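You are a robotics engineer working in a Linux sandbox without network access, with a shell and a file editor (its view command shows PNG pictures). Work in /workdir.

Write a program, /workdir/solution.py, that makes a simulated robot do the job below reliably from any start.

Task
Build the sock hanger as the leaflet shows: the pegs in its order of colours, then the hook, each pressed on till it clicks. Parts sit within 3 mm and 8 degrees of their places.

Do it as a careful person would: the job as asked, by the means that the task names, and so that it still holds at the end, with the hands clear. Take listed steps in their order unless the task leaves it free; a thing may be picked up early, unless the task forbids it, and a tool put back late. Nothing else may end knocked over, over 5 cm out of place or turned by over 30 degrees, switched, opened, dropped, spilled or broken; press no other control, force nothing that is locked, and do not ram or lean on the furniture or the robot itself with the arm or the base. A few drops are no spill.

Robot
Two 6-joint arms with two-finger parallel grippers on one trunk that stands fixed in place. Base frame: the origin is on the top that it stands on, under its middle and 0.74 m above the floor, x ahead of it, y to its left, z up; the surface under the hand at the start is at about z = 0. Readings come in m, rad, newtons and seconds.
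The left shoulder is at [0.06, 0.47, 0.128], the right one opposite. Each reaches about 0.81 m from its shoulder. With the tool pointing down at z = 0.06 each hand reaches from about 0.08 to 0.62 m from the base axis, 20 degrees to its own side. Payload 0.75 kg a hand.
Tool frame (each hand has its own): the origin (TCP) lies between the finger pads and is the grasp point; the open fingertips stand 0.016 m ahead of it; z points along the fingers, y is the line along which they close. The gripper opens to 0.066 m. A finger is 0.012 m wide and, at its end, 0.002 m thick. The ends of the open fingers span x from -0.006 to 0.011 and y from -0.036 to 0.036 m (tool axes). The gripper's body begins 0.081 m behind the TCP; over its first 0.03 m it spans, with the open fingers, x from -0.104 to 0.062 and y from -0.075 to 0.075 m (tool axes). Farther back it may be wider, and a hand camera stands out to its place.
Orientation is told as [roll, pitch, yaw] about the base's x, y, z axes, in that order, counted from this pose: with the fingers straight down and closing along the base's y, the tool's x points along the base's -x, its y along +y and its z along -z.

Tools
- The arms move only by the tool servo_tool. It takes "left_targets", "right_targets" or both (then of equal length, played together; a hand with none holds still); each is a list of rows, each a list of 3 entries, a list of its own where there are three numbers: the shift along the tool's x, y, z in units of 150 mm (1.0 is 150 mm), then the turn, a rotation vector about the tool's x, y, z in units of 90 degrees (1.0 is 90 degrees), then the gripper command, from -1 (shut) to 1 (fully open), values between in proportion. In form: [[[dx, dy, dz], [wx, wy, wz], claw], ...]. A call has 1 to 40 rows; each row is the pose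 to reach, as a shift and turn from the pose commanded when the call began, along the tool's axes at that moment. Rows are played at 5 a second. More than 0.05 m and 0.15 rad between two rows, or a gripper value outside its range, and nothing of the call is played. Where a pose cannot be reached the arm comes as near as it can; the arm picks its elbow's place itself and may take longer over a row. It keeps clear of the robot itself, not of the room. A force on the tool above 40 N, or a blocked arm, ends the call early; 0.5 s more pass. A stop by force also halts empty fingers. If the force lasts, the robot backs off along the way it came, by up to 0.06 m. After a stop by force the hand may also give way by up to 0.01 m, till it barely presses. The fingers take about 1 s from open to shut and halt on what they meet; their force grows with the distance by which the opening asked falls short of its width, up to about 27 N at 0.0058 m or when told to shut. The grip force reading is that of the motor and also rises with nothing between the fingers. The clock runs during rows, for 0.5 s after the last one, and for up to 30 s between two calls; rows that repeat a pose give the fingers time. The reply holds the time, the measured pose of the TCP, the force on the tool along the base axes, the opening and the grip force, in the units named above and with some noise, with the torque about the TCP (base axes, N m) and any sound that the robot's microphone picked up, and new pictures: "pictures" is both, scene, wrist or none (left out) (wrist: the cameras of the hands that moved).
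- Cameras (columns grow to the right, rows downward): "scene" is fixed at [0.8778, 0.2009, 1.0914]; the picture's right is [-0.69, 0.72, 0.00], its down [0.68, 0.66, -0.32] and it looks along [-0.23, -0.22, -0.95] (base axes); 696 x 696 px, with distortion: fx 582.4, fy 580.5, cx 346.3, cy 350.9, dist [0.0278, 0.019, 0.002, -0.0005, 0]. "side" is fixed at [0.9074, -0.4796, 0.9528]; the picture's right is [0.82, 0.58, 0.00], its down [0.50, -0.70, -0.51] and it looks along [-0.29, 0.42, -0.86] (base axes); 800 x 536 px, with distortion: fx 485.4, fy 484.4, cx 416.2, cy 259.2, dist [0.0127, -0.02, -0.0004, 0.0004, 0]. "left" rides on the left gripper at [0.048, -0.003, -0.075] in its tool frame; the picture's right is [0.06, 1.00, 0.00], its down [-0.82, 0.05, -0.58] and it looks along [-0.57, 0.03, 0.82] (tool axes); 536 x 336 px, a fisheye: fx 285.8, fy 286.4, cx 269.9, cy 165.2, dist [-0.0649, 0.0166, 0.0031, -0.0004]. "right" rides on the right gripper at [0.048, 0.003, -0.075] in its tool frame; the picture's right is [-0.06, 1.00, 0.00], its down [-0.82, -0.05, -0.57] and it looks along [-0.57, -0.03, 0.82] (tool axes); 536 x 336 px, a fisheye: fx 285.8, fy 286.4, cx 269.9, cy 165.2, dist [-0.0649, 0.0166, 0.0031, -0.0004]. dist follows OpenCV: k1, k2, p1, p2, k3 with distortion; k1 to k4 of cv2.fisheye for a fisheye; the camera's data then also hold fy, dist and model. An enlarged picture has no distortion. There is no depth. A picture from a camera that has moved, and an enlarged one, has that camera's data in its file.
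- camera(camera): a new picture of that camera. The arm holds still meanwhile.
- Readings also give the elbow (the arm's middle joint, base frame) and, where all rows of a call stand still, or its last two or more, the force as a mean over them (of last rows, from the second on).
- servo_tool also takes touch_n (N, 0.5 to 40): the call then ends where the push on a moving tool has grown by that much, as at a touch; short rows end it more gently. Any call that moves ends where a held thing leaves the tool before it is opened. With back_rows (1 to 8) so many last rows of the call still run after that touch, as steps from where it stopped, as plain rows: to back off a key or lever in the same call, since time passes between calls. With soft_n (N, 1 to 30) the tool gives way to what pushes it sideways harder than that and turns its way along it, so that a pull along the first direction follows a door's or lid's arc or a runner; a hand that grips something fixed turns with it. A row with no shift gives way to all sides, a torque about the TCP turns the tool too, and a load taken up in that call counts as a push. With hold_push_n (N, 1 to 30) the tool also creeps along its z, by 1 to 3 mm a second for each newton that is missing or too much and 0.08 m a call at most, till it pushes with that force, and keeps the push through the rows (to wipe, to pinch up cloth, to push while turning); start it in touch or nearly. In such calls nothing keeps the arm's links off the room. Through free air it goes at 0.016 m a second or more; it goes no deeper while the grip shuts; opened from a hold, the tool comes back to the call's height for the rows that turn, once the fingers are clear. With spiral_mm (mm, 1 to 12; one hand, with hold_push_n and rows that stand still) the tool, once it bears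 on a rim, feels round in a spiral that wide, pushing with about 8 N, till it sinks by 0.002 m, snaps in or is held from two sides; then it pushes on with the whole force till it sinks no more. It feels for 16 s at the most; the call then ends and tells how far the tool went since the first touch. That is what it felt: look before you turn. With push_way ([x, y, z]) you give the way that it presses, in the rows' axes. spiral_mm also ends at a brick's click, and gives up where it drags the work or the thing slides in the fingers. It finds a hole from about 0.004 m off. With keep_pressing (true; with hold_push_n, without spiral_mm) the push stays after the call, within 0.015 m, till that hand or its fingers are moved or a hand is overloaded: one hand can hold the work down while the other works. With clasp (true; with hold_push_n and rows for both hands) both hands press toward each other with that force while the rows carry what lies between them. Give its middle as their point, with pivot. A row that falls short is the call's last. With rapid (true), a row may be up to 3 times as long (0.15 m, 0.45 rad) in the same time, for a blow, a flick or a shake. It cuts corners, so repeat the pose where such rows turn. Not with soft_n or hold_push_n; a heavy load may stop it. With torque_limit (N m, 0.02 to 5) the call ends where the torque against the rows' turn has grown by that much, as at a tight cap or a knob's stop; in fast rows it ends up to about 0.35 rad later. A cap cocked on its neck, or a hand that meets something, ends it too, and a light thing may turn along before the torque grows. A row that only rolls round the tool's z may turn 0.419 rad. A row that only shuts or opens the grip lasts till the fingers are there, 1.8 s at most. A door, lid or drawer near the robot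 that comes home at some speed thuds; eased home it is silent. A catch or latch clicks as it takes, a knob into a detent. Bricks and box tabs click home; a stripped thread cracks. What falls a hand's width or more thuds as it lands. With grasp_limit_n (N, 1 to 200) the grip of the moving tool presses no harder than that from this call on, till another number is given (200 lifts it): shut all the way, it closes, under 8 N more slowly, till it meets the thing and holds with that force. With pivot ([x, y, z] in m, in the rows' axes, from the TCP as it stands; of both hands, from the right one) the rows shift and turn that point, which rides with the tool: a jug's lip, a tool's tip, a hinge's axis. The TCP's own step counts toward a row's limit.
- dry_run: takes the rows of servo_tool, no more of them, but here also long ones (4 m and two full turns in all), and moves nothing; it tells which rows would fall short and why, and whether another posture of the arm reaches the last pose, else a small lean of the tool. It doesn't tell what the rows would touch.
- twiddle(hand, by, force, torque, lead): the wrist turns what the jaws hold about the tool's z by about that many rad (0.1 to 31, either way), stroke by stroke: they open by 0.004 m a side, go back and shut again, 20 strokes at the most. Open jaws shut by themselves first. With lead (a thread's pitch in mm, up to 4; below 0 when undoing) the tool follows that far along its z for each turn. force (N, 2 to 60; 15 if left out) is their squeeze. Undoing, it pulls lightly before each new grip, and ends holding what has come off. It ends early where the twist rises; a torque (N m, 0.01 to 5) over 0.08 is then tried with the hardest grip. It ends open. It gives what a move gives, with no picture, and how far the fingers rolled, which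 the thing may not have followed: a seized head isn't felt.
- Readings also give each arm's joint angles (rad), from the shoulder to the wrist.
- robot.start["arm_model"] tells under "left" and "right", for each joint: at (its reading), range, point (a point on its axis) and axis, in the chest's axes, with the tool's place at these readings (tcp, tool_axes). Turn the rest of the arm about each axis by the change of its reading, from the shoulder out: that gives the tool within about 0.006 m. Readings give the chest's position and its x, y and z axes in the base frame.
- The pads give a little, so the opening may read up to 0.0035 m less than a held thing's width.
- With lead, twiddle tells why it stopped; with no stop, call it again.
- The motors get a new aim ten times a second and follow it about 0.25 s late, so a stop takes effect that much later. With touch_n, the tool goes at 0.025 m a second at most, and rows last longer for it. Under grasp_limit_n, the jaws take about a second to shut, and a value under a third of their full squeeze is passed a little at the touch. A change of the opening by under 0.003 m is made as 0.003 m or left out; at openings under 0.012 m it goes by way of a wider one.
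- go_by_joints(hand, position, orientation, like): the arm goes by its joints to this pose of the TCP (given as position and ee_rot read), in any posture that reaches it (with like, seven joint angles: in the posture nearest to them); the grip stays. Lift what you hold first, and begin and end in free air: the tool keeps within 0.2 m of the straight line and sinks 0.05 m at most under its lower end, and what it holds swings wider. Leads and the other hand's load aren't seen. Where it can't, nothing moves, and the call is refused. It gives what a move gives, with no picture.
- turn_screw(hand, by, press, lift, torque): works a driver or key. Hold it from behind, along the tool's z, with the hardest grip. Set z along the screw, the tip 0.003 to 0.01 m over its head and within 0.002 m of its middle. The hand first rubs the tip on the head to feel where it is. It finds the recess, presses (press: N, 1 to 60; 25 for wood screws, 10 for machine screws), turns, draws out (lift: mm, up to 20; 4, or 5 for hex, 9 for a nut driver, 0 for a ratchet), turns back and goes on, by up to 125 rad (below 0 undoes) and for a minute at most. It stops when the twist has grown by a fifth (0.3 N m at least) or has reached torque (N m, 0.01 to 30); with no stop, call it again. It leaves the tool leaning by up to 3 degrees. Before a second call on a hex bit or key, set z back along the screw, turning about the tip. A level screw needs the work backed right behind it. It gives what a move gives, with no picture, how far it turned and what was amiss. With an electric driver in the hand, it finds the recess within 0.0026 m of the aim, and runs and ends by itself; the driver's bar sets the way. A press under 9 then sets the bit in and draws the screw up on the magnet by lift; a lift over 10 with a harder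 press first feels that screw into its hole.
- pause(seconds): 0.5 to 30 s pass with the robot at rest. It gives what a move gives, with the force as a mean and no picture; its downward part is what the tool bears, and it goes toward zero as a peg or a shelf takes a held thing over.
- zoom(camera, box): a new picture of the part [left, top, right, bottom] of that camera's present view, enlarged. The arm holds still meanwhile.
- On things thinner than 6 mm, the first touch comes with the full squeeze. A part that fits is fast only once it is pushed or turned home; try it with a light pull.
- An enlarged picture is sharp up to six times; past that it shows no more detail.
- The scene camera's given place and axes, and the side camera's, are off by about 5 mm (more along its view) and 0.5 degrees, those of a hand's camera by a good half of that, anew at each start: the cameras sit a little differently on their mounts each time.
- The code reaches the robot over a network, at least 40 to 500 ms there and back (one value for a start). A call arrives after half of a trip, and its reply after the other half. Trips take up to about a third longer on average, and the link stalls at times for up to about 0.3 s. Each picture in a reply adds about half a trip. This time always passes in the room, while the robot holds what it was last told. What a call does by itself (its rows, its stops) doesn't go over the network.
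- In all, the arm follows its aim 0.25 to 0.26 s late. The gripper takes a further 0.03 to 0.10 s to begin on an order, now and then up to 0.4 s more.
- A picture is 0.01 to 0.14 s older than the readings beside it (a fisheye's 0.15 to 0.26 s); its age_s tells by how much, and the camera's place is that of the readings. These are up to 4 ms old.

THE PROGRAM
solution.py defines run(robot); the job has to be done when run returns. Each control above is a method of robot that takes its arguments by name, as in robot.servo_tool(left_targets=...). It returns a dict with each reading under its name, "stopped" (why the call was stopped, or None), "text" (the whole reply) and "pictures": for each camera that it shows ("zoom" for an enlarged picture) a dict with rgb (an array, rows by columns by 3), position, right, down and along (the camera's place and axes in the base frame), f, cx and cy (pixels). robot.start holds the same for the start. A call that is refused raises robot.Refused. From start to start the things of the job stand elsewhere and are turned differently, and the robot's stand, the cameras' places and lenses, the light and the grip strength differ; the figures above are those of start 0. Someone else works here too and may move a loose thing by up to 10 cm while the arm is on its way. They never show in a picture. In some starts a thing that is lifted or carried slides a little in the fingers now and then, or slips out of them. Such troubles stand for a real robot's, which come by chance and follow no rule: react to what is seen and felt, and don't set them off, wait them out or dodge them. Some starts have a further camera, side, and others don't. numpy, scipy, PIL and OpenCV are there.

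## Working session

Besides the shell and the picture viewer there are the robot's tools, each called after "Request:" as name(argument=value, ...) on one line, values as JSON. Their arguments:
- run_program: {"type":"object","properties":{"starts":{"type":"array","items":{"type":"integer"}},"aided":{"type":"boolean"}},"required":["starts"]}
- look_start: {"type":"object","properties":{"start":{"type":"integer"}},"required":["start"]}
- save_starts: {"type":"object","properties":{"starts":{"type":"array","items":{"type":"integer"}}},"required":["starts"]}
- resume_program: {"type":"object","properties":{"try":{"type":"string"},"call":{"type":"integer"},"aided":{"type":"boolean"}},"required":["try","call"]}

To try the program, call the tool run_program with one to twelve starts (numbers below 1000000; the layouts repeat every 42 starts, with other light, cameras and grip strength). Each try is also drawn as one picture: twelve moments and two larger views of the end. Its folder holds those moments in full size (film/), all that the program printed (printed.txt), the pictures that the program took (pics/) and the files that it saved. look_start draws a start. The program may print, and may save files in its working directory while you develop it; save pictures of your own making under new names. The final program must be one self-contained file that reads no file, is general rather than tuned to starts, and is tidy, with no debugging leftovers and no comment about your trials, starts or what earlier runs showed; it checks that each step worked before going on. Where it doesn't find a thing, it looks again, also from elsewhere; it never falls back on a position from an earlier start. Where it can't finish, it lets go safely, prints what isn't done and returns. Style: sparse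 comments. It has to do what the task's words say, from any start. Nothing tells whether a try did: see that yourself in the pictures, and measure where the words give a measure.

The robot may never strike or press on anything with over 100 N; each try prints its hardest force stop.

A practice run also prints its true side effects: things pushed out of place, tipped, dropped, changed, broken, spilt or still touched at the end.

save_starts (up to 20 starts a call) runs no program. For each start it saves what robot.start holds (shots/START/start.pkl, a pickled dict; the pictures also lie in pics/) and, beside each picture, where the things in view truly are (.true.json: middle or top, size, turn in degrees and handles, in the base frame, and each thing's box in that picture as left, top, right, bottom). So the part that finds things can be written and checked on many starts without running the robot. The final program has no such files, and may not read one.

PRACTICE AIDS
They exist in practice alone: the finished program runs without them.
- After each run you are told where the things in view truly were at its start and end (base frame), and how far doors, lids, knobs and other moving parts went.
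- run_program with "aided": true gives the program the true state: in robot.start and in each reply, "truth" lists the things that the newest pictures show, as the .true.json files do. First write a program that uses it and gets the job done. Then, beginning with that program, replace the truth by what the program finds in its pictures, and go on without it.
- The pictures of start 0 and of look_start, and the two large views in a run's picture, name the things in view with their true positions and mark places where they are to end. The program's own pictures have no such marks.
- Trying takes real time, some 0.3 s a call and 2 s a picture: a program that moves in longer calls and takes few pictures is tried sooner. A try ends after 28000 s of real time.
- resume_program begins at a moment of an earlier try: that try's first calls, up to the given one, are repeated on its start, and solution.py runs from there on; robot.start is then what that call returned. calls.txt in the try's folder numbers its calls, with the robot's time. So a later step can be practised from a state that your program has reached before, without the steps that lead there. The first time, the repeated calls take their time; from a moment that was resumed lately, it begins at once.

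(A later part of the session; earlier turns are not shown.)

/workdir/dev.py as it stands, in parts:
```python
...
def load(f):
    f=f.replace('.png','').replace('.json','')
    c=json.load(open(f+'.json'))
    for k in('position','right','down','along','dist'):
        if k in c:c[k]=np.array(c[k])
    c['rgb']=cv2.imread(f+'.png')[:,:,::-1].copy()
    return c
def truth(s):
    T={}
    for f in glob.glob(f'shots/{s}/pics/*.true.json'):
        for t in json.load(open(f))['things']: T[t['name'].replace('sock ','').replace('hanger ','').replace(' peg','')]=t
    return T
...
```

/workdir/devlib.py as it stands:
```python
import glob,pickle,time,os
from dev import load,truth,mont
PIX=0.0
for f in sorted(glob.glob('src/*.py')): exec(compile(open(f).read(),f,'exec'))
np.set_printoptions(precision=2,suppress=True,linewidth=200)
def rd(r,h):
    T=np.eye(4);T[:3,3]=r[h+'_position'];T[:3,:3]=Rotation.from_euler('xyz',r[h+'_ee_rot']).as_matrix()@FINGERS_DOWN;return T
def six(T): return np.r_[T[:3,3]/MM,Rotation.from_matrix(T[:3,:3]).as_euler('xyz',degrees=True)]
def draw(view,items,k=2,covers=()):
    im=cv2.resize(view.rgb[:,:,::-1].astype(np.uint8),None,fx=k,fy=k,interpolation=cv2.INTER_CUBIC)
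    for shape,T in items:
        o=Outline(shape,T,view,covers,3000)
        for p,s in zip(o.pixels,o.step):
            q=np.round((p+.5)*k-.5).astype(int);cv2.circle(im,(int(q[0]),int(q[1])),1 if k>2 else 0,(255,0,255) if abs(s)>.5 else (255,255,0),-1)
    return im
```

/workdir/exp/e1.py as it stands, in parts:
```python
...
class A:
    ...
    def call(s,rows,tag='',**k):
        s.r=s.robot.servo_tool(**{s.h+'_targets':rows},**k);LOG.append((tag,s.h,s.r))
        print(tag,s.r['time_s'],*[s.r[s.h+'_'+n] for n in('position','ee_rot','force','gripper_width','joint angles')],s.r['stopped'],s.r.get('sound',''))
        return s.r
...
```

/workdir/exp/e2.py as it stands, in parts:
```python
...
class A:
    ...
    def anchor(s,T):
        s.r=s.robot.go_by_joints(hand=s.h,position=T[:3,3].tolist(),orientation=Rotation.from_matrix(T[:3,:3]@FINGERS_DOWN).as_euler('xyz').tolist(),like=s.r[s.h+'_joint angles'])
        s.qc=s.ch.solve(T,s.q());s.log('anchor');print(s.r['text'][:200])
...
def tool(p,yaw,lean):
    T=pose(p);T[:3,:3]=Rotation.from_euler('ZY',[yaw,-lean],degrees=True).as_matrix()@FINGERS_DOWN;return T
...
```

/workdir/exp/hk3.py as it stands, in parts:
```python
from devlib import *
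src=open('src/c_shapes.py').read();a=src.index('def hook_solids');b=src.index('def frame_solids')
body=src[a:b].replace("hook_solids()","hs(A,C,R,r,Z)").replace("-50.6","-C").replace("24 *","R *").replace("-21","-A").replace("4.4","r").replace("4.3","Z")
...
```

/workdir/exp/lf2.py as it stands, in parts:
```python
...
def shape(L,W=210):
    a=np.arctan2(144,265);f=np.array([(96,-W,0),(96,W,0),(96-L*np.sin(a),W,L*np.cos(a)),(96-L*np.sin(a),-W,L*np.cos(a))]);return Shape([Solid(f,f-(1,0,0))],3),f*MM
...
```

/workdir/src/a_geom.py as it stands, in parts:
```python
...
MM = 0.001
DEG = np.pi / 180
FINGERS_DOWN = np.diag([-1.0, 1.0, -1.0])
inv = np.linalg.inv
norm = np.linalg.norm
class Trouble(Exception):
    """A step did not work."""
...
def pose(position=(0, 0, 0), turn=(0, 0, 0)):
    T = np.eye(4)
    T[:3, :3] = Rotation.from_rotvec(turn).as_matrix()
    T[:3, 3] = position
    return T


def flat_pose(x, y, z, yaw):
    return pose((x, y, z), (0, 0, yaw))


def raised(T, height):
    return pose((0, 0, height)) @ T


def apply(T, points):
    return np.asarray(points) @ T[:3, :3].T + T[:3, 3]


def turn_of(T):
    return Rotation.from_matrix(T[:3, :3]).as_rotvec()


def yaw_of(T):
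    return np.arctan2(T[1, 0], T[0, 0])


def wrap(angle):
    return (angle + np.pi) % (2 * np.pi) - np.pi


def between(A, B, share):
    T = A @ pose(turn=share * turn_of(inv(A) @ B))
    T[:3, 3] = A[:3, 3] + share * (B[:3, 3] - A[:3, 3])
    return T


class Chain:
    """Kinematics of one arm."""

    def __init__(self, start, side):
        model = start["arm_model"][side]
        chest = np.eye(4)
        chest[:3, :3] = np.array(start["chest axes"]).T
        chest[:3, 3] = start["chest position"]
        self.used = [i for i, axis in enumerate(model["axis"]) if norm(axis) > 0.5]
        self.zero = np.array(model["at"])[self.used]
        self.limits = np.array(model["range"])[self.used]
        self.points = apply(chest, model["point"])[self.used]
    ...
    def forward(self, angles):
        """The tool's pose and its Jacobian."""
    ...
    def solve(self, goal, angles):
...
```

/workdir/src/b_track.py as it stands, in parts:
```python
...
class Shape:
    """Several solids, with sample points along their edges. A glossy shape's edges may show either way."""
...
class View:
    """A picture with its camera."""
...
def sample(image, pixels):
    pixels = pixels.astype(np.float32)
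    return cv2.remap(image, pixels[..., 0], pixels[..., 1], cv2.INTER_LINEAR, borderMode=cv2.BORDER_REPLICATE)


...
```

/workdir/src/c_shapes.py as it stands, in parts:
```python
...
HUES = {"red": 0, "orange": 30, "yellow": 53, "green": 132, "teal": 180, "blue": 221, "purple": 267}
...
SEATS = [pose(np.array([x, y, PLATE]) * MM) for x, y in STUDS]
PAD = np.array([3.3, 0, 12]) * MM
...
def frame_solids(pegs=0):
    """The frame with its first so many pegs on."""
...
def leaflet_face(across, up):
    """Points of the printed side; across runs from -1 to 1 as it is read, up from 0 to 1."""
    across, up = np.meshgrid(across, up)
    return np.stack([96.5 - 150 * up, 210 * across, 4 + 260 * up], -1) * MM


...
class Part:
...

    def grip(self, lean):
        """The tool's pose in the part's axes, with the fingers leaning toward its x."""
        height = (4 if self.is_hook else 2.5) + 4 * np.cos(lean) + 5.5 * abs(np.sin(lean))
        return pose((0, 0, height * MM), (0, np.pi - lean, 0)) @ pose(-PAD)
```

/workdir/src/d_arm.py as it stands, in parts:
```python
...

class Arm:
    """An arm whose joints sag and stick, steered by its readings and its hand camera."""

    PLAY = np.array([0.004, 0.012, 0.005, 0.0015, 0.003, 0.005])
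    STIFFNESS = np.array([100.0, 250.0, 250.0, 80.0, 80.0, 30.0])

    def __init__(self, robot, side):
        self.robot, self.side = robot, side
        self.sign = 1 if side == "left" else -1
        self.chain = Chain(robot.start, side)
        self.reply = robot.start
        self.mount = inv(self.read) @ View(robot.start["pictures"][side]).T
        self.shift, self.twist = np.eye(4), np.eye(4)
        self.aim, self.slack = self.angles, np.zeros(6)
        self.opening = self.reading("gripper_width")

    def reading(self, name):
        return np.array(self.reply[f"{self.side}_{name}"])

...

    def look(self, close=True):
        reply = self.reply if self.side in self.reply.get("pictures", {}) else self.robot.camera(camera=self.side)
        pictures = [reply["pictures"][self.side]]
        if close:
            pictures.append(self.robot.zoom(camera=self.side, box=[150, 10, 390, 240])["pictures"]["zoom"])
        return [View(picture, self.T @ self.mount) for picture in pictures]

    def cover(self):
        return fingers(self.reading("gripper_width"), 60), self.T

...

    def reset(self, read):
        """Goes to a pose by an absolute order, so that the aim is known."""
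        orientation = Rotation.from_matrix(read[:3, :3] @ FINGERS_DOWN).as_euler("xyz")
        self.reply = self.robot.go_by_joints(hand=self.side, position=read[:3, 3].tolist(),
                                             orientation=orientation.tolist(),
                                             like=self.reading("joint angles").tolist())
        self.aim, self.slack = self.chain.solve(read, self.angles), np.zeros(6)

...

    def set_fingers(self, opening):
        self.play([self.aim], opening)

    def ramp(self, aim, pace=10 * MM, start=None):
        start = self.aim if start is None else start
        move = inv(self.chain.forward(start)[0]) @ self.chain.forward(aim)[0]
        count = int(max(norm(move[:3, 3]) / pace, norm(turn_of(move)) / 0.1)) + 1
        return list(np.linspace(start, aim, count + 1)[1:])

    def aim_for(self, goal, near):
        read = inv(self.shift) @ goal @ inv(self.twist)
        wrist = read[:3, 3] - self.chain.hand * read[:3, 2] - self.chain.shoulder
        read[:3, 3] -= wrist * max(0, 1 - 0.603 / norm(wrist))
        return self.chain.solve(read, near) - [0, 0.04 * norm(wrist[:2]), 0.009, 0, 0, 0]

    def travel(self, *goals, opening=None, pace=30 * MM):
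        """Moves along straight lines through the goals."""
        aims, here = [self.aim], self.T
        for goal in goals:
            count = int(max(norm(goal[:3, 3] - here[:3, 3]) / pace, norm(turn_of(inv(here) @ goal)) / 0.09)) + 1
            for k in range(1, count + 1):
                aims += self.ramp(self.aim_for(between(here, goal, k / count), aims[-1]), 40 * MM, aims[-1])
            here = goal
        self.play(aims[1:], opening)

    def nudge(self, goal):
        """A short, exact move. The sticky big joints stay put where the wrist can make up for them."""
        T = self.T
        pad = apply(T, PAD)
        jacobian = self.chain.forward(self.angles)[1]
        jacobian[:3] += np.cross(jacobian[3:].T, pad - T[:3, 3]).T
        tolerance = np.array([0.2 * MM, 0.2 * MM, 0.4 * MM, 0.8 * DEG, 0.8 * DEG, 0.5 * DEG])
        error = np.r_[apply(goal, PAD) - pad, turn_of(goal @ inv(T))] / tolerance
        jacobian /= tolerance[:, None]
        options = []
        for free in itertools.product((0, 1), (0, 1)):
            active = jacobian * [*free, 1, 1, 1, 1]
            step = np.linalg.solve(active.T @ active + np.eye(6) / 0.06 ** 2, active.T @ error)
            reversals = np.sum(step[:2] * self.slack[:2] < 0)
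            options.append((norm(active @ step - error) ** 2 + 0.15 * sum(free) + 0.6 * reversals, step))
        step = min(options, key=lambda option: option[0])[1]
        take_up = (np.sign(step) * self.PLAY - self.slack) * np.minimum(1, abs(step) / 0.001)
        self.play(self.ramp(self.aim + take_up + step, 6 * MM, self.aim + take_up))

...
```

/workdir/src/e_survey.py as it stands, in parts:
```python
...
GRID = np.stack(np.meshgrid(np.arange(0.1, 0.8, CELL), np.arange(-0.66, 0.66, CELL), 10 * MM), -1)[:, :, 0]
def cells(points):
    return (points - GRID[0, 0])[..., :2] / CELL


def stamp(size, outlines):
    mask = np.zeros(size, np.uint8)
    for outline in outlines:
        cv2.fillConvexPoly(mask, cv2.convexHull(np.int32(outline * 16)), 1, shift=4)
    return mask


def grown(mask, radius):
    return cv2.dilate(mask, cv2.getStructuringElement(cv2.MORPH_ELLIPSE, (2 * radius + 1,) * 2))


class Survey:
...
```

```bash
cd /workdir && python3 - <<'E'
s=open('src/a_geom.py').read()
s=s.replace('''class Chain:''','''def box_distance(points, low, high):
    outside = np.maximum(low - points, points - high)
    return (norm(np.maximum(outside, 0), axis=1) + np.minimum(outside.max(1), 0)).min()


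class Chain:''')
s+='''
    def span(self, tool):
        """From the shoulder to the wrist."""
        return tool[:3, 3] - self.hand * tool[:3, 2] - self.shoulder

    def headings(self, tool):
        """Which way the arm points, and how far the hand is rolled from that."""
        bearing = np.arctan2(*self.span(tool)[1::-1])
        return bearing, wrap(np.arctan2(-tool[0, 1], tool[1, 1]) - bearing)

    def margin(self, tool, obstacle):
        """How far the arm stays from the obstacle's points and from its own limits."""
        span = self.span(tool)
        length = norm(span)
        spare = min(2 * (0.6 - length), length - 0.2, 0.1 * (2.85 - abs(self.headings(tool)[1])))
        if spare < 0:
            return spare
        side = np.array([-span[1], span[0], 0]) / norm(span[:2])
        along = (length ** 2 + self.upper ** 2 - self.fore ** 2) / (2 * length)
        elbow = (along * span + np.sqrt(self.upper ** 2 - along ** 2) * np.cross(span, side)) / length
        for link, taper in ((-elbow, 0), (span - elbow, 0.11)):
            axis = link / norm(link)
            points = (obstacle - self.shoulder - elbow) @ np.array([axis, side, np.cross(axis, side)]).T
            points[:, 1] = abs(points[:, 1]) + taper * points[:, 0].clip(0, 0.2)
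            spare = min(spare, box_distance(points, *self.LINK))
        points = apply(inv(tool), obstacle)
        return min(spare, *(box_distance(points, *box) for box in self.HAND))
'''
s=s.replace('''    """Kinematics of one arm."""

''','''    """Kinematics and bulk of one arm."""

    LINK = ((-0.024, -0.052, -0.024), (0.32, 0.052, 0.024))
    HAND = [((-0.104, -0.075, -0.12), (0.062, 0.075, -0.07)), ((-0.03, -0.04, -0.22), (0.03, 0.04, -0.03))]

''')
open('src/a_geom.py','w').write(s)

s=open('src/c_shapes.py').read()
a=s.index('    def grip(')
s=s[:a]+'''    def grip(self, lean, facing=0):
        """The tool's pose in the part's axes, with the fingers leaning away from the hand's camera."""
        height = (4.5 if self.is_hook else 3.2) + 4 * np.cos(lean) + 5.5 * abs(np.sin(lean))
        return flat_pose(0, 0, height * MM, facing) @ pose(turn=(0, np.pi - lean, 0)) @ pose(-PAD)
'''
open('src/c_shapes.py','w').write(s)

s=open('src/d_arm.py').read()
s=s.replace('''        self.reply = robot.start
''','''        self.reply, self.sounds = robot.start, ""
''').replace('''    def reading(self, name):''','''    def call(self, control, **arguments):
        reply = getattr(self.robot, control)(**arguments)
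        self.sounds += str(reply.get("heard") or "")
        return reply

    def reading(self, name):''')
a=s.index('    def look(');b=s.index('    def cover(')
s=s[:a]+'''    def look(self):
        pictures = [self.call("camera", camera=self.side)["pictures"][self.side],
                    self.call("zoom", camera=self.side, box=[150, 10, 390, 240])["pictures"]["zoom"]]
        return [View(picture, self.T @ self.mount) for picture in pictures]

'''+s[b:]
a=s.index('    def reset(');b=s.index('    def set_fingers(')
s=s[:a]+'''    def anchor(self):
        """Orders the present pose anew by its joints, so that the aim is known."""
        read = self.read
        orientation = Rotation.from_matrix(read[:3, :3] @ FINGERS_DOWN).as_euler("xyz")
        self.reply = self.call("go_by_joints", hand=self.side, position=read[:3, 3].tolist(),
                               orientation=orientation.tolist(), like=self.reading("joint angles").tolist())
        self.aim, self.slack = self.chain.solve(read, self.angles), np.zeros(6)

    def play(self, aims, rest=2):
        claw = float(np.clip(2 * self.opening / WIDE_OPEN - 1, -1, 1))
        aims = [*aims, *[aims[-1]] * rest]
        while aims:
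            origin, rows = inv(self.chain.forward(self.aim)[0]), []
            for aim in aims[:40]:
                step = origin @ self.chain.forward(aim)[0]
                rows.append([(step[:3, 3] / 0.15).tolist(), (turn_of(step) / (90 * DEG)).tolist(), claw])
                self.slack = np.clip(self.slack + aim - self.aim, -self.PLAY, self.PLAY)
                self.aim = aim
            aims = aims[40:]
            self.reply = self.call("servo_tool", **{f"{self.side}_targets": rows})
            if self.reply["stopped"]:
                self.aim = self.aim_for(self.T, self.angles)
                raise Trouble(f"the {self.side} arm was stopped: {self.reply['stopped']}")

'''+s[b:]
s=s.replace('''        self.play([self.aim], opening)''','''        self.opening = opening
        self.play([self.aim])''')
s=s.replace("wrist = read[:3, 3] - self.chain.hand * read[:3, 2] - self.chain.shoulder","wrist = self.chain.span(read)")
a=s.index('    def travel(');b=s.index('    def nudge(')
s=s[:a]+'''    def path(self, start, goal, pace, bow=(0, 0, 0)):
        """Poses along a line that bows out by so much; the hand rolls the way that its joint allows."""
        swing = sum(self.chain.headings(goal)) - sum(self.chain.headings(start))
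        unswung = swung(goal, -swing)
        turn = abs(swing) + norm(turn_of(inv(start) @ unswung))
        count = int(max((norm(goal[:3, 3] - start[:3, 3]) + norm(bow)) / pace, turn / 0.09)) + 1
        return [pose(np.multiply(bow, np.sin(np.pi * share))) @ swung(between(start, unswung, share), share * swing)
                for share in np.linspace(0, 1, count + 1)[1:]]

    def travel(self, goal, obstacle=None, pace=30 * MM):
        """Moves along the straightest line that keeps clear of the obstacle."""
        path = self.path(self.T, goal, pace)
        if obstacle is not None:
            bows = sorted(itertools.product((0, 0.04, 0.08, -0.04), (0,), (0, 0.04, 0.08)), key=norm)
            path = max((self.path(self.T, goal, pace, bow) for bow in bows),
                       key=lambda poses: round(min(0.04, *(self.chain.margin(T, obstacle) for T in poses)), 3))
        aims = [self.aim]
        for T in path:
            aims += self.ramp(self.aim_for(T, aims[-1]), 40 * MM, aims[-1])
        self.play(aims[1:])

    def rise(self, height):
        self.travel(raised(self.T, height), pace=15 * MM)

    def park(self, obstacle=None, far=False):
        goal = pose((0.25, 0.7 * self.sign, 0.2) if far else (0.37, 0.6 * self.sign, 0.16), (0, np.pi, 0))
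        if norm(goal[:3, 3] - self.T[:3, 3]) > 0.06:
            self.opening = WIDE_OPEN
            self.travel(goal, obstacle, 38 * MM)
            self.anchor()

'''+s[b:]
s+='''
    def ease(self):
        """Takes the push off the tool where it is."""
        self.play(self.ramp(self.aim_for(raised(self.T, -MM), self.aim), 5 * MM))
'''
s=s.replace('class Arm:','WIDE_OPEN = 0.066\n\n\nclass Arm:')
open('src/d_arm.py','w').write(s)
s=open('src/a_geom.py').read()
s=s.replace('''def apply(T, points):''','''def swung(T, angle):
    """Turned about the vertical through its own origin."""
    return flat_pose(*T[:3, 3], angle) @ pose(-T[:3, 3]) @ T


def apply(T, points):''')
open('src/a_geom.py','w').write(s)
E
cat > src/f_plan.py <<'E'


# ---------------------------------------------------------------- planning

AMPLE, TIGHT = 25 * MM, 10 * MM
MOUNT_LEANS = np.arange(-5, 36, 5) * DEG
CARRY_LEANS = np.arange(-30, 31, 10) * DEG


class Planner:
    """Chooses arms, grips and places that keep the arms within reach and off the leaflet."""

    def __init__(self, arms, survey):
        self.arms, self.survey = arms, survey

    def margin(self, arm, *tools):
        return min(AMPLE, *(arm.chain.margin(tool, self.survey.obstacle) for tool in tools))

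    def grips(self, part, leans, *places, facings=(0,)):
        """(score, arm, grip) for each way of holding the part at all these places, the best first."""
        ways = []
        for arm, lean, facing in itertools.product(self.arms, leans, facings):
            grip = part.grip(lean, facing)
            awkward = 2 * MM * abs(lean - 10 * DEG) + 2 * MM * facing
            ways.append((self.margin(arm, *(place @ grip for place in places)) - awkward, arm, grip))
        return sorted(ways, key=lambda way: -way[0])

    @staticmethod
    def space(room, points):
        return sample(room, cells(points)[None]).min()

    def frame_place(self, shape, frame, home, part, place, seat):
        """Where the frame had best lie while this part is put on."""
        room = self.survey.room(apply(frame, shape.corners))
        best = (-np.inf, frame)
        steps = np.r_[-0.04:0.041:0.01, -0.12, -0.09, -0.06, 0.06, 0.09, 0.12].round(3)
        for shift in sorted(itertools.product(steps, steps, (0,)), key=norm):
            there = pose(shift) @ frame
            cost = 4 * MM * any(shift) + 0.04 * norm(shift) + 0.4 * max(0, norm(there[:2, 3] - home[:2, 3]) - 0.038)
            if AMPLE - cost < best[0] or any(shift) and self.space(room, apply(there, shape.points[::8])) < 6 * MM:
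                continue
            score = max(self.grips(part, MOUNT_LEANS, there @ seat, place)[0][0],
                        self.grips(part, MOUNT_LEANS, there @ seat)[0][0] - 5 * MM) - cost
            best = max(best, (score, there), key=lambda option: option[0])
        return best[1]

    def relay(self, part, place, takers):
        """An arm, a grip and a bare spot from which one of the takers can get the part."""
        room = self.survey.room(apply(place, part.shape.corners))
        givers = self.grips(part, CARRY_LEANS, place, facings=(0, np.pi))
        best = (0, None)

        def choose(ways, spot, limit):
            chosen = (best[0], None)
            for score, arm, grip in ways:
                if min(score, limit) > chosen[0]:
                    score = min(score, limit, self.margin(arm, spot @ grip))
                    chosen = max(chosen, (score, (arm, grip, spot)), key=lambda option: option[0])
            return chosen

        spots = []
        for x, y in itertools.product(np.arange(0.28, 0.63, 0.0125), np.arange(-0.2, 0.21, 0.02)):
            for_fingers = self.space(room, np.array([(x, y)])) - 15 * MM
            for yaw in np.arange(-180, 180, 20) * DEG if for_fingers > 0 else []:
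                spot = flat_pose(x, y, 0, yaw)
                space = min(for_fingers, self.space(room, apply(spot, part.shape.corners)), 35 * MM)
                spots.append((space - 2 * MM * abs(yaw), spot))
        for space, spot in sorted(spots, key=lambda option: -option[0]):
            best = max(best, choose(givers, spot, choose(takers, spot, space)[0]), key=lambda option: option[0])
        self.dbg = best[0]
        if best[1] is None:
            raise Trouble(f"there is no place to pass the {part.name} on")
        return best[1]
E
cat > exp/plan.py <<'E'
from devlib import *
import sys
class Rb:
    def __init__(s,S):s.start=S
def fake(T,things):
    V=Survey.__new__(Survey);tp=lambda t:flat_pose(*t['centre'][:2],0,(t['yaw']-90)*DEG)
    V.obstacle=apply(tp(T['leaflet']),leaflet_face(np.linspace(-1,1,22),np.linspace(0,1,16)).reshape(-1,3))
    o=[apply(tp(T[n]),[(a*T[n]['size'][1]/2,b*T[n]['size'][0]/2,0) for a in(-1,1) for b in(-1,1)]) for n in('leaflet','peg tray','hook tray') if n in T]
    o+=[apply(P,s.corners) for sh,P in things for s in sh.solids]+[apply(things[0][1],FS[0].corners)]
    V.bare=1-grown(stamp(GRID.shape[:2],map(cells,o)),1);return V
FS=[Shape(frame_solids(k)) for k in range(8)];parts=[Part(n) for n in[*HUES,'hook']]
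def pm(arm,V,*P):
    m=[]
    for a,b in zip(P,P[1:]):
        bows=sorted(itertools.product((0,.04,.08,-.04),(0,),(0,.04,.08)),key=norm)
        for bow in bows:
            x=min(.04,*(arm.chain.margin(T,V.obstacle) for T in arm.path(a,b,.05,bow)));best=x if not any(bow) else max(best,x)
            if best>.015:break
        m.append(best)
    return '' if min(m)>.012 else '!path%s'%(np.array(m)*1e3).astype(int)
for s in map(int,sys.argv[1:]):
    S=pickle.load(open(f'shots/{s}/start.pkl','rb'));T=truth(s);tp=lambda t,z,dx:flat_pose(*t['centre'][:2],z,(t['yaw']-90)*DEG)@pose((dx,0,0))
    arms=[Arm(Rb(S),h) for h in('right','left')];F=home=tp(T['frame'],0,.0335);row='';t0=time.time()
    park=lambda a:pose((.37,.6*a.sign,.16),(0,np.pi,0));ln=lambda g:round(np.arcsin(g[0,2])/DEG)
    V=fake(T,[(FS[0],F)]);row+='%2d'%min(min(.099,*(a.chain.margin(X,V.obstacle) for X in a.path(a.T,park(a),.04)))*1e3 for a in arms)
    for k,part in enumerate(parts):
        place=tp(T[part.colour],.004,.034 if k==7 else -.0268);row+=' |'
        for it in range(5):
            V=fake(T,[(FS[k],F),(part.shape,place)]);P=Planner(arms,V)
            G=P.frame_place(FS[k],F,home,part,place,SEATS[k])
            if norm(G-F)>1e-4:row+=' S%d,%d'%tuple(np.round((G-F)[:2,3]*100));F=G;continue
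            ways=P.grips(part,MOUNT_LEANS,F@SEATS[k]);sc,arm,g=P.grips(part,MOUNT_LEANS,F@SEATS[k],place)[0]
            if sc>ways[0][0]-.005:
                row+=' %s%d%s'%(arm.side[0],ln(g),'(m%d)'%(sc*1e3) if sc<.017 else '')+pm(arm,V,park(arm),place@g@pose((0,0,-.06)),raised(F@SEATS[k]@g,.04),park(arm));break
            try:arm,g,spot=P.relay(part,place,ways)
            except Trouble:row+=' NOSPOT';break
            row+=' R%d/%d%s'%(ln(g),round(yaw_of(spot)/DEG),'(m%d)'%(P.dbg*1e3) if P.dbg<.017 else '')+pm(arm,V,raised(place@g,.04),raised(spot@g,.04),park(arm));place=spot
        else:row+=' LOOP'
    print('%2d'%s,row,'%.0fs'%(time.time()-t0),flush=True)
E
export OMP_NUM_THREADS=1 OPENBLAS_NUM_THREADS=1; (./py exp/plan.py $(seq 0 20) > v/p1.txt 2>&1 &  ./py exp/plan.py $(seq 21 41) > v/p2.txt 2>&1; wait); cat v/p1.txt v/p2.txt
```

```text
Traceback (most recent call last):
  File "/workdir/exp/plan.py", line 35, in <module>
    try:arm,g,spot=P.relay(part,place,ways)
                   ~~~~~~~^^^^^^^^^^^^^^^^^
  File "src/f_plan.py", line 63, in relay
    for_fingers = self.space(room, np.array([(x, y)])) - 15 * MM
                  ~~~~~~~~~~^^^^^^^^^^^^^^^^^^^^^^^^^^
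  File "src/f_plan.py", line 30, in space
    return sample(room, cells(points)[None]).min()
                        ~~~~~^^^^^^^^
  File "src/e_survey.py", line 10, in cells
    return (points - GRID[0, 0])[..., :2] / CELL
            ~~~~~~~^~~~~~~~~~~~
ValueError: operands could not be broadcast together with shapes (1,2) (3,) 
Traceback (most recent call last):
  File "/workdir/exp/plan.py", line 35, in <module>
    try:arm,g,spot=P.relay(part,place,ways)
                   ~~~~~~~^^^^^^^^^^^^^^^^^
  File "src/f_plan.py", line 63, in relay
    for_fingers = self.space(room, np.array([(x, y)])) - 15 * MM
                  ~~~~~~~~~~^^^^^^^^^^^^^^^^^^^^^^^^^^
  File "src/f_plan.py", line 30, in space
    return sample(room, cells(points)[None]).min()
                        ~~~~~^^^^^^^^
  File "src/e_survey.py", line 10, in cells
    return (points - GRID[0, 0])[..., :2] / CELL
            ~~~~~~~^~~~~~~~~~~~
ValueError: operands could not be broadcast together with shapes (1,2) (3,) 
```

```bash
cd /workdir && sed -i 's/return (points - GRID\[0, 0\])\[..., :2\] \/ CELL/return (points[..., :2] - GRID[0, 0, :2]) \/ CELL/' src/e_survey.py; export OMP_NUM_THREADS=1 OPENBLAS_NUM_THREADS=1; (timeout 550 ./py exp/plan.py $(seq 0 20) > v/p1.txt 2>&1 &  timeout 550 ./py exp/plan.py $(seq 21 41) > v/p2.txt 2>&1; wait); cat v/p1.txt v/p2.txt
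```

```text
 0 91 | r10 | R30/-100(m16) R-10/0 r10 | r20 | S0,-4 r25 | S-2,3 l10 | R0/-100(m16) R0/-100(m16) R0/-100(m16) R0/-100(m16) R0/-100(m16) LOOP | l10 | R-30/60(m13) S2,-3 r5 9s
 1 99 | r10 | R30/-100 r0!path[20 11 40] | r10 | r35 | l10 | R-10/-100 l35 | l10 | R-30/80 r10 4s
 2 99 | r10 | R0/80 r20 | r20!path[40 11 40] | S-1,0 r35 | S0,3 l10 | R0/-80 l15 | l10 | S-1,-1 R-10/80 r25 4s
 3 80 | r10 | R0/80 r20 | S-1,-1 r30 | S0,4 R-30/-100 l30 | l10 | R-30/-100 l35 | l10 | l10 4s
 4 99 | r10 | S0,-2 R-10/100(m13) R-10/100(m13) R-10/100(m13) R-10/100(m13) LOOP | S0,4 R0/-80(m13) R-10/-80(m16) R20/0 l25 | R-10/-80 R20/0 l10!path[40 11 40] | l10 | R-10/-80 R20/0 l10 | l10 | l10 12s
 5 95 | r10 | R-30/80!path[ 8 31] r35 | S-1,-2 r20 | R-10/-100(m16) R30/0(m16) l30 | l10 | R30/100(m16) R30/100(m16) R30/100(m16) R30/100(m16) R30/100(m16) LOOP | l10 | l10 9s
 6 62 | r10 | R10/80(m15) r35 | r15 | S-2,-2 r25 | S3,4 l15 | R30/80(m14)!path[ 4 37] l0 | l10 | S-2,-4 R10/80(m7) R0/80(m7) R0/80(m7) R0/80(m7) LOOP 6s
 7 99 | r10 | R30/-80 r15 | r20 | R0/-80 l20 | l10 | R0/-80 l20 | l10 | l10 3s
 8 87 | r10 | R0/100 r35 | r20 | S0,-3 r25 | S0,6 l10 | R-20/-80 R0/0 l10 | l10 | S0,-6 R-30/80(m15) r10 5s
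 9 95 | r15 | R0/100 r25 | S-1,-2 r30 | S-3,4 R0/-100(m12) R0/-100(m15)!path[ 7 29] l35 | l10 | R0/-100(m12) R0/-100(m15)!path[ 7 29] R30/0(m15) l10 | l10 | l15 9s
10 97 | r10 | R0/80 r25 | r10 | r25 | S0,-2 R0/80 r35 | S2,3 R30/80 l5!path[37 10 40] | l10 | R0/80 r25 5s
11 99 | r10 | R0/100 r35 | r15 | S1,-2 r25 | S-1,2 l15 | R-30/-80 l-5!path[40  8 40] | l10 | S0,-1 R-20/80 r10 4s
12 85 | r10 | R0/80 r15 | r25 | r35 | l10 | R10/80 l0 | l10 | R0/80 r20 4s
13 99 | r10 | R20/-80 r5 | r15 | S0,-3 r15 | l15 | R0/-80 l10 | l10 | R10/-80 r0 3s
14 99 | r10 | R0/80 r20 | r25 | S0,-4 r35 | S0,1 l20 | R0/-80 l20 | l10 | S0,6 l10 3s
15 99 | r10 | R0/80 r35 | r15 | S-1,-3 r30 | S-2,1 l35 | R30/80(m14)!path[10 39] S2,3 l10 | l10 | l15 3s
16 99 | r10 | R0/80 r10 | r15 | r25 | l10 | R10/80 l0 | l10 | R0/80 r10 3s
17 99 | r10 | R10/100 r35 | r10 | S0,-1 r30 | l35 | R30/80 l10 | l10 | R-10/80(m15) r15!path[40 11 40] 4s
18 78 | r10 | R0/100 r35 | r15 | S0,-1 r25 | S-2,6 l30 | S0,-2 R30/100 R30/100 R30/100 R30/100 LOOP | l10 | S1,-3 R-30/80(m14) R0/-60 r10 8s
19 89 | r10 | R10/100 R10/100 R10/100 R10/100 R10/100 LOOP | r10 | S0,-2 r10!path[40 11 40] | S0,6 l10 | R0/-100 R30/0 l10 | l10 | S0,-6 R10/100(m8) R10/100(m8) R10/100(m8) R10/100(m8) LOOP 12s
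20 93 | r10 | R0/100 R-10/100 R-10/100 R-10/100 R-10/100 LOOP | r5 | R-10/-80 R10/0 l15 | l10 | R0/-80 R10/0 l10 | l10 | l10 11s
21 99 | r10 | R-10/60 r35 | r10 | S-1,-1 r25 | S0,2 l10 | R-30/-100 l35 | l10 | l30 4s
22 99 | r10 | R-10/80 r30 | r35 | S-3,-3 r35 | S-1,4 l35 | R30/100 R30/100 R30/100 R30/100 R30/100 LOOP | l10 | l30 10s
23 81 | r10 | R0/80 r35 | r10 | S0,-3 r20 | S0,4 l20 | R0/-100 R-10/-100 R-10/-100 R-10/-100 R-10/-100 LOOP | l10 | S0,-4 R-10/60 r15 7s
24 79 | r10 | R0/80 r20 | r15 | r30 | S-4,-1 R0/80 r35 | R-10/-100(m16) l30 | l10 | R-10/80 r5 4s
25 58 | r10 | R-10/80 r30 | r10 | r25 | S-1,-2 R-10/80 r35 | S2,4 R-30/-100 l15 | l10 | R0/80 r35 5s
26 99 | r10 | R0/60 r10 | r15 | S-1,-1 r35 | l25 | R10/-80!path[11 40] l15 | l10 | l35 3s
27 94 | r10 | R0/80 r25 | r10 | r25 | S-1,3 l25 | R30/100 l10 | l10 | S-1,-2 R-20/80(m8) R-10/60 r10 4s
28 83 | r10 | R10/100 r35 | r10 | S-4,-2 r10 | S1,1 l10 | R30/100 R10/0!path[ 4 21] l15 | l10 | S2,4 l5 4s
29 77 | r10 | R-10/100(m14) R-10/100(m13) R-10/100(m13) R-10/100(m13) R-10/100(m13) LOOP | S0,-3 r10 | R-10/-80(m11) R10/0(m15) l30 | l15 | R30/100(m16)!path[ 0 38] R-10/0 l10 | l10 | l10 11s
30 99 | r10 | R30/-80 r10 | S-1,-2 r15 | S0,1 R0/-100 R30/0 l10 | l10 | R-10/-100 l35 | l10 | l5 5s
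31 99 | r10 | R-20/100 r30 | r20 | R-30/-100(m15) l20 | l10 | R10/-100(m15) R30/0 l10 | l10 | l0 5s
32 99 | r10 | R0/80 r15 | r30 | R10/-80 l25 | l10 | R0/-60 l20 | l10 | l10 3s
33 79 | r10 | R-20/80 r35 | r15 | S-3,-2 r20 | l20 | R-30/-100 l35 | l10 | l20 3s
34 99 | r10 | R-10/80 r5 | r10 | S-1,-2 r15 | l10 | R-10/-100 l35 | l10 | S0,1 l10 3s
35 99 | r10 | R10/-80 r0 | r15 | S0,-3 r20 | l15!path[40 11 40] | R0/-80 l10 | l10 | R-10/80 r10 3s
36 99 | r10 | R30/-100 r0 | S0,-1 r10 | R0/-100 l30 | l10 | R0/-100 l30 | l10 | l10 3s
37 86 | r10 | R-10/80 r20 | r25 | S-1,-1 r30 | S-1,1 l5 | R-10/-100 R30/0 l10 | l10 | R-20/80 r15 5s
38 76 | r10 | R0/80 r25 | r10 | S0,-1 r25 | S0,4 l10 | R30/80 l5 | l10 | S-2,-3 R10/80(m7) R30/40(m11) R30/80 r10 5s
39 99 | r10 | R10/80 r25 | r10 | r25 | l35 | R20/80!path[10 40] l10 | l10 | R-20/80 r10 3s
40 73 | r10 | R0/80 r20 | r20 | S-1,-2 r25 | l20 | R-20/-100 l35 | l10 | R-30/60 r10 3s
41 84 | r10 | R0/80 r25 | r30 | S-1,2 R-20/-100 l25 | l10 | R-10/-100 l35 | l10 | l5 4s
```

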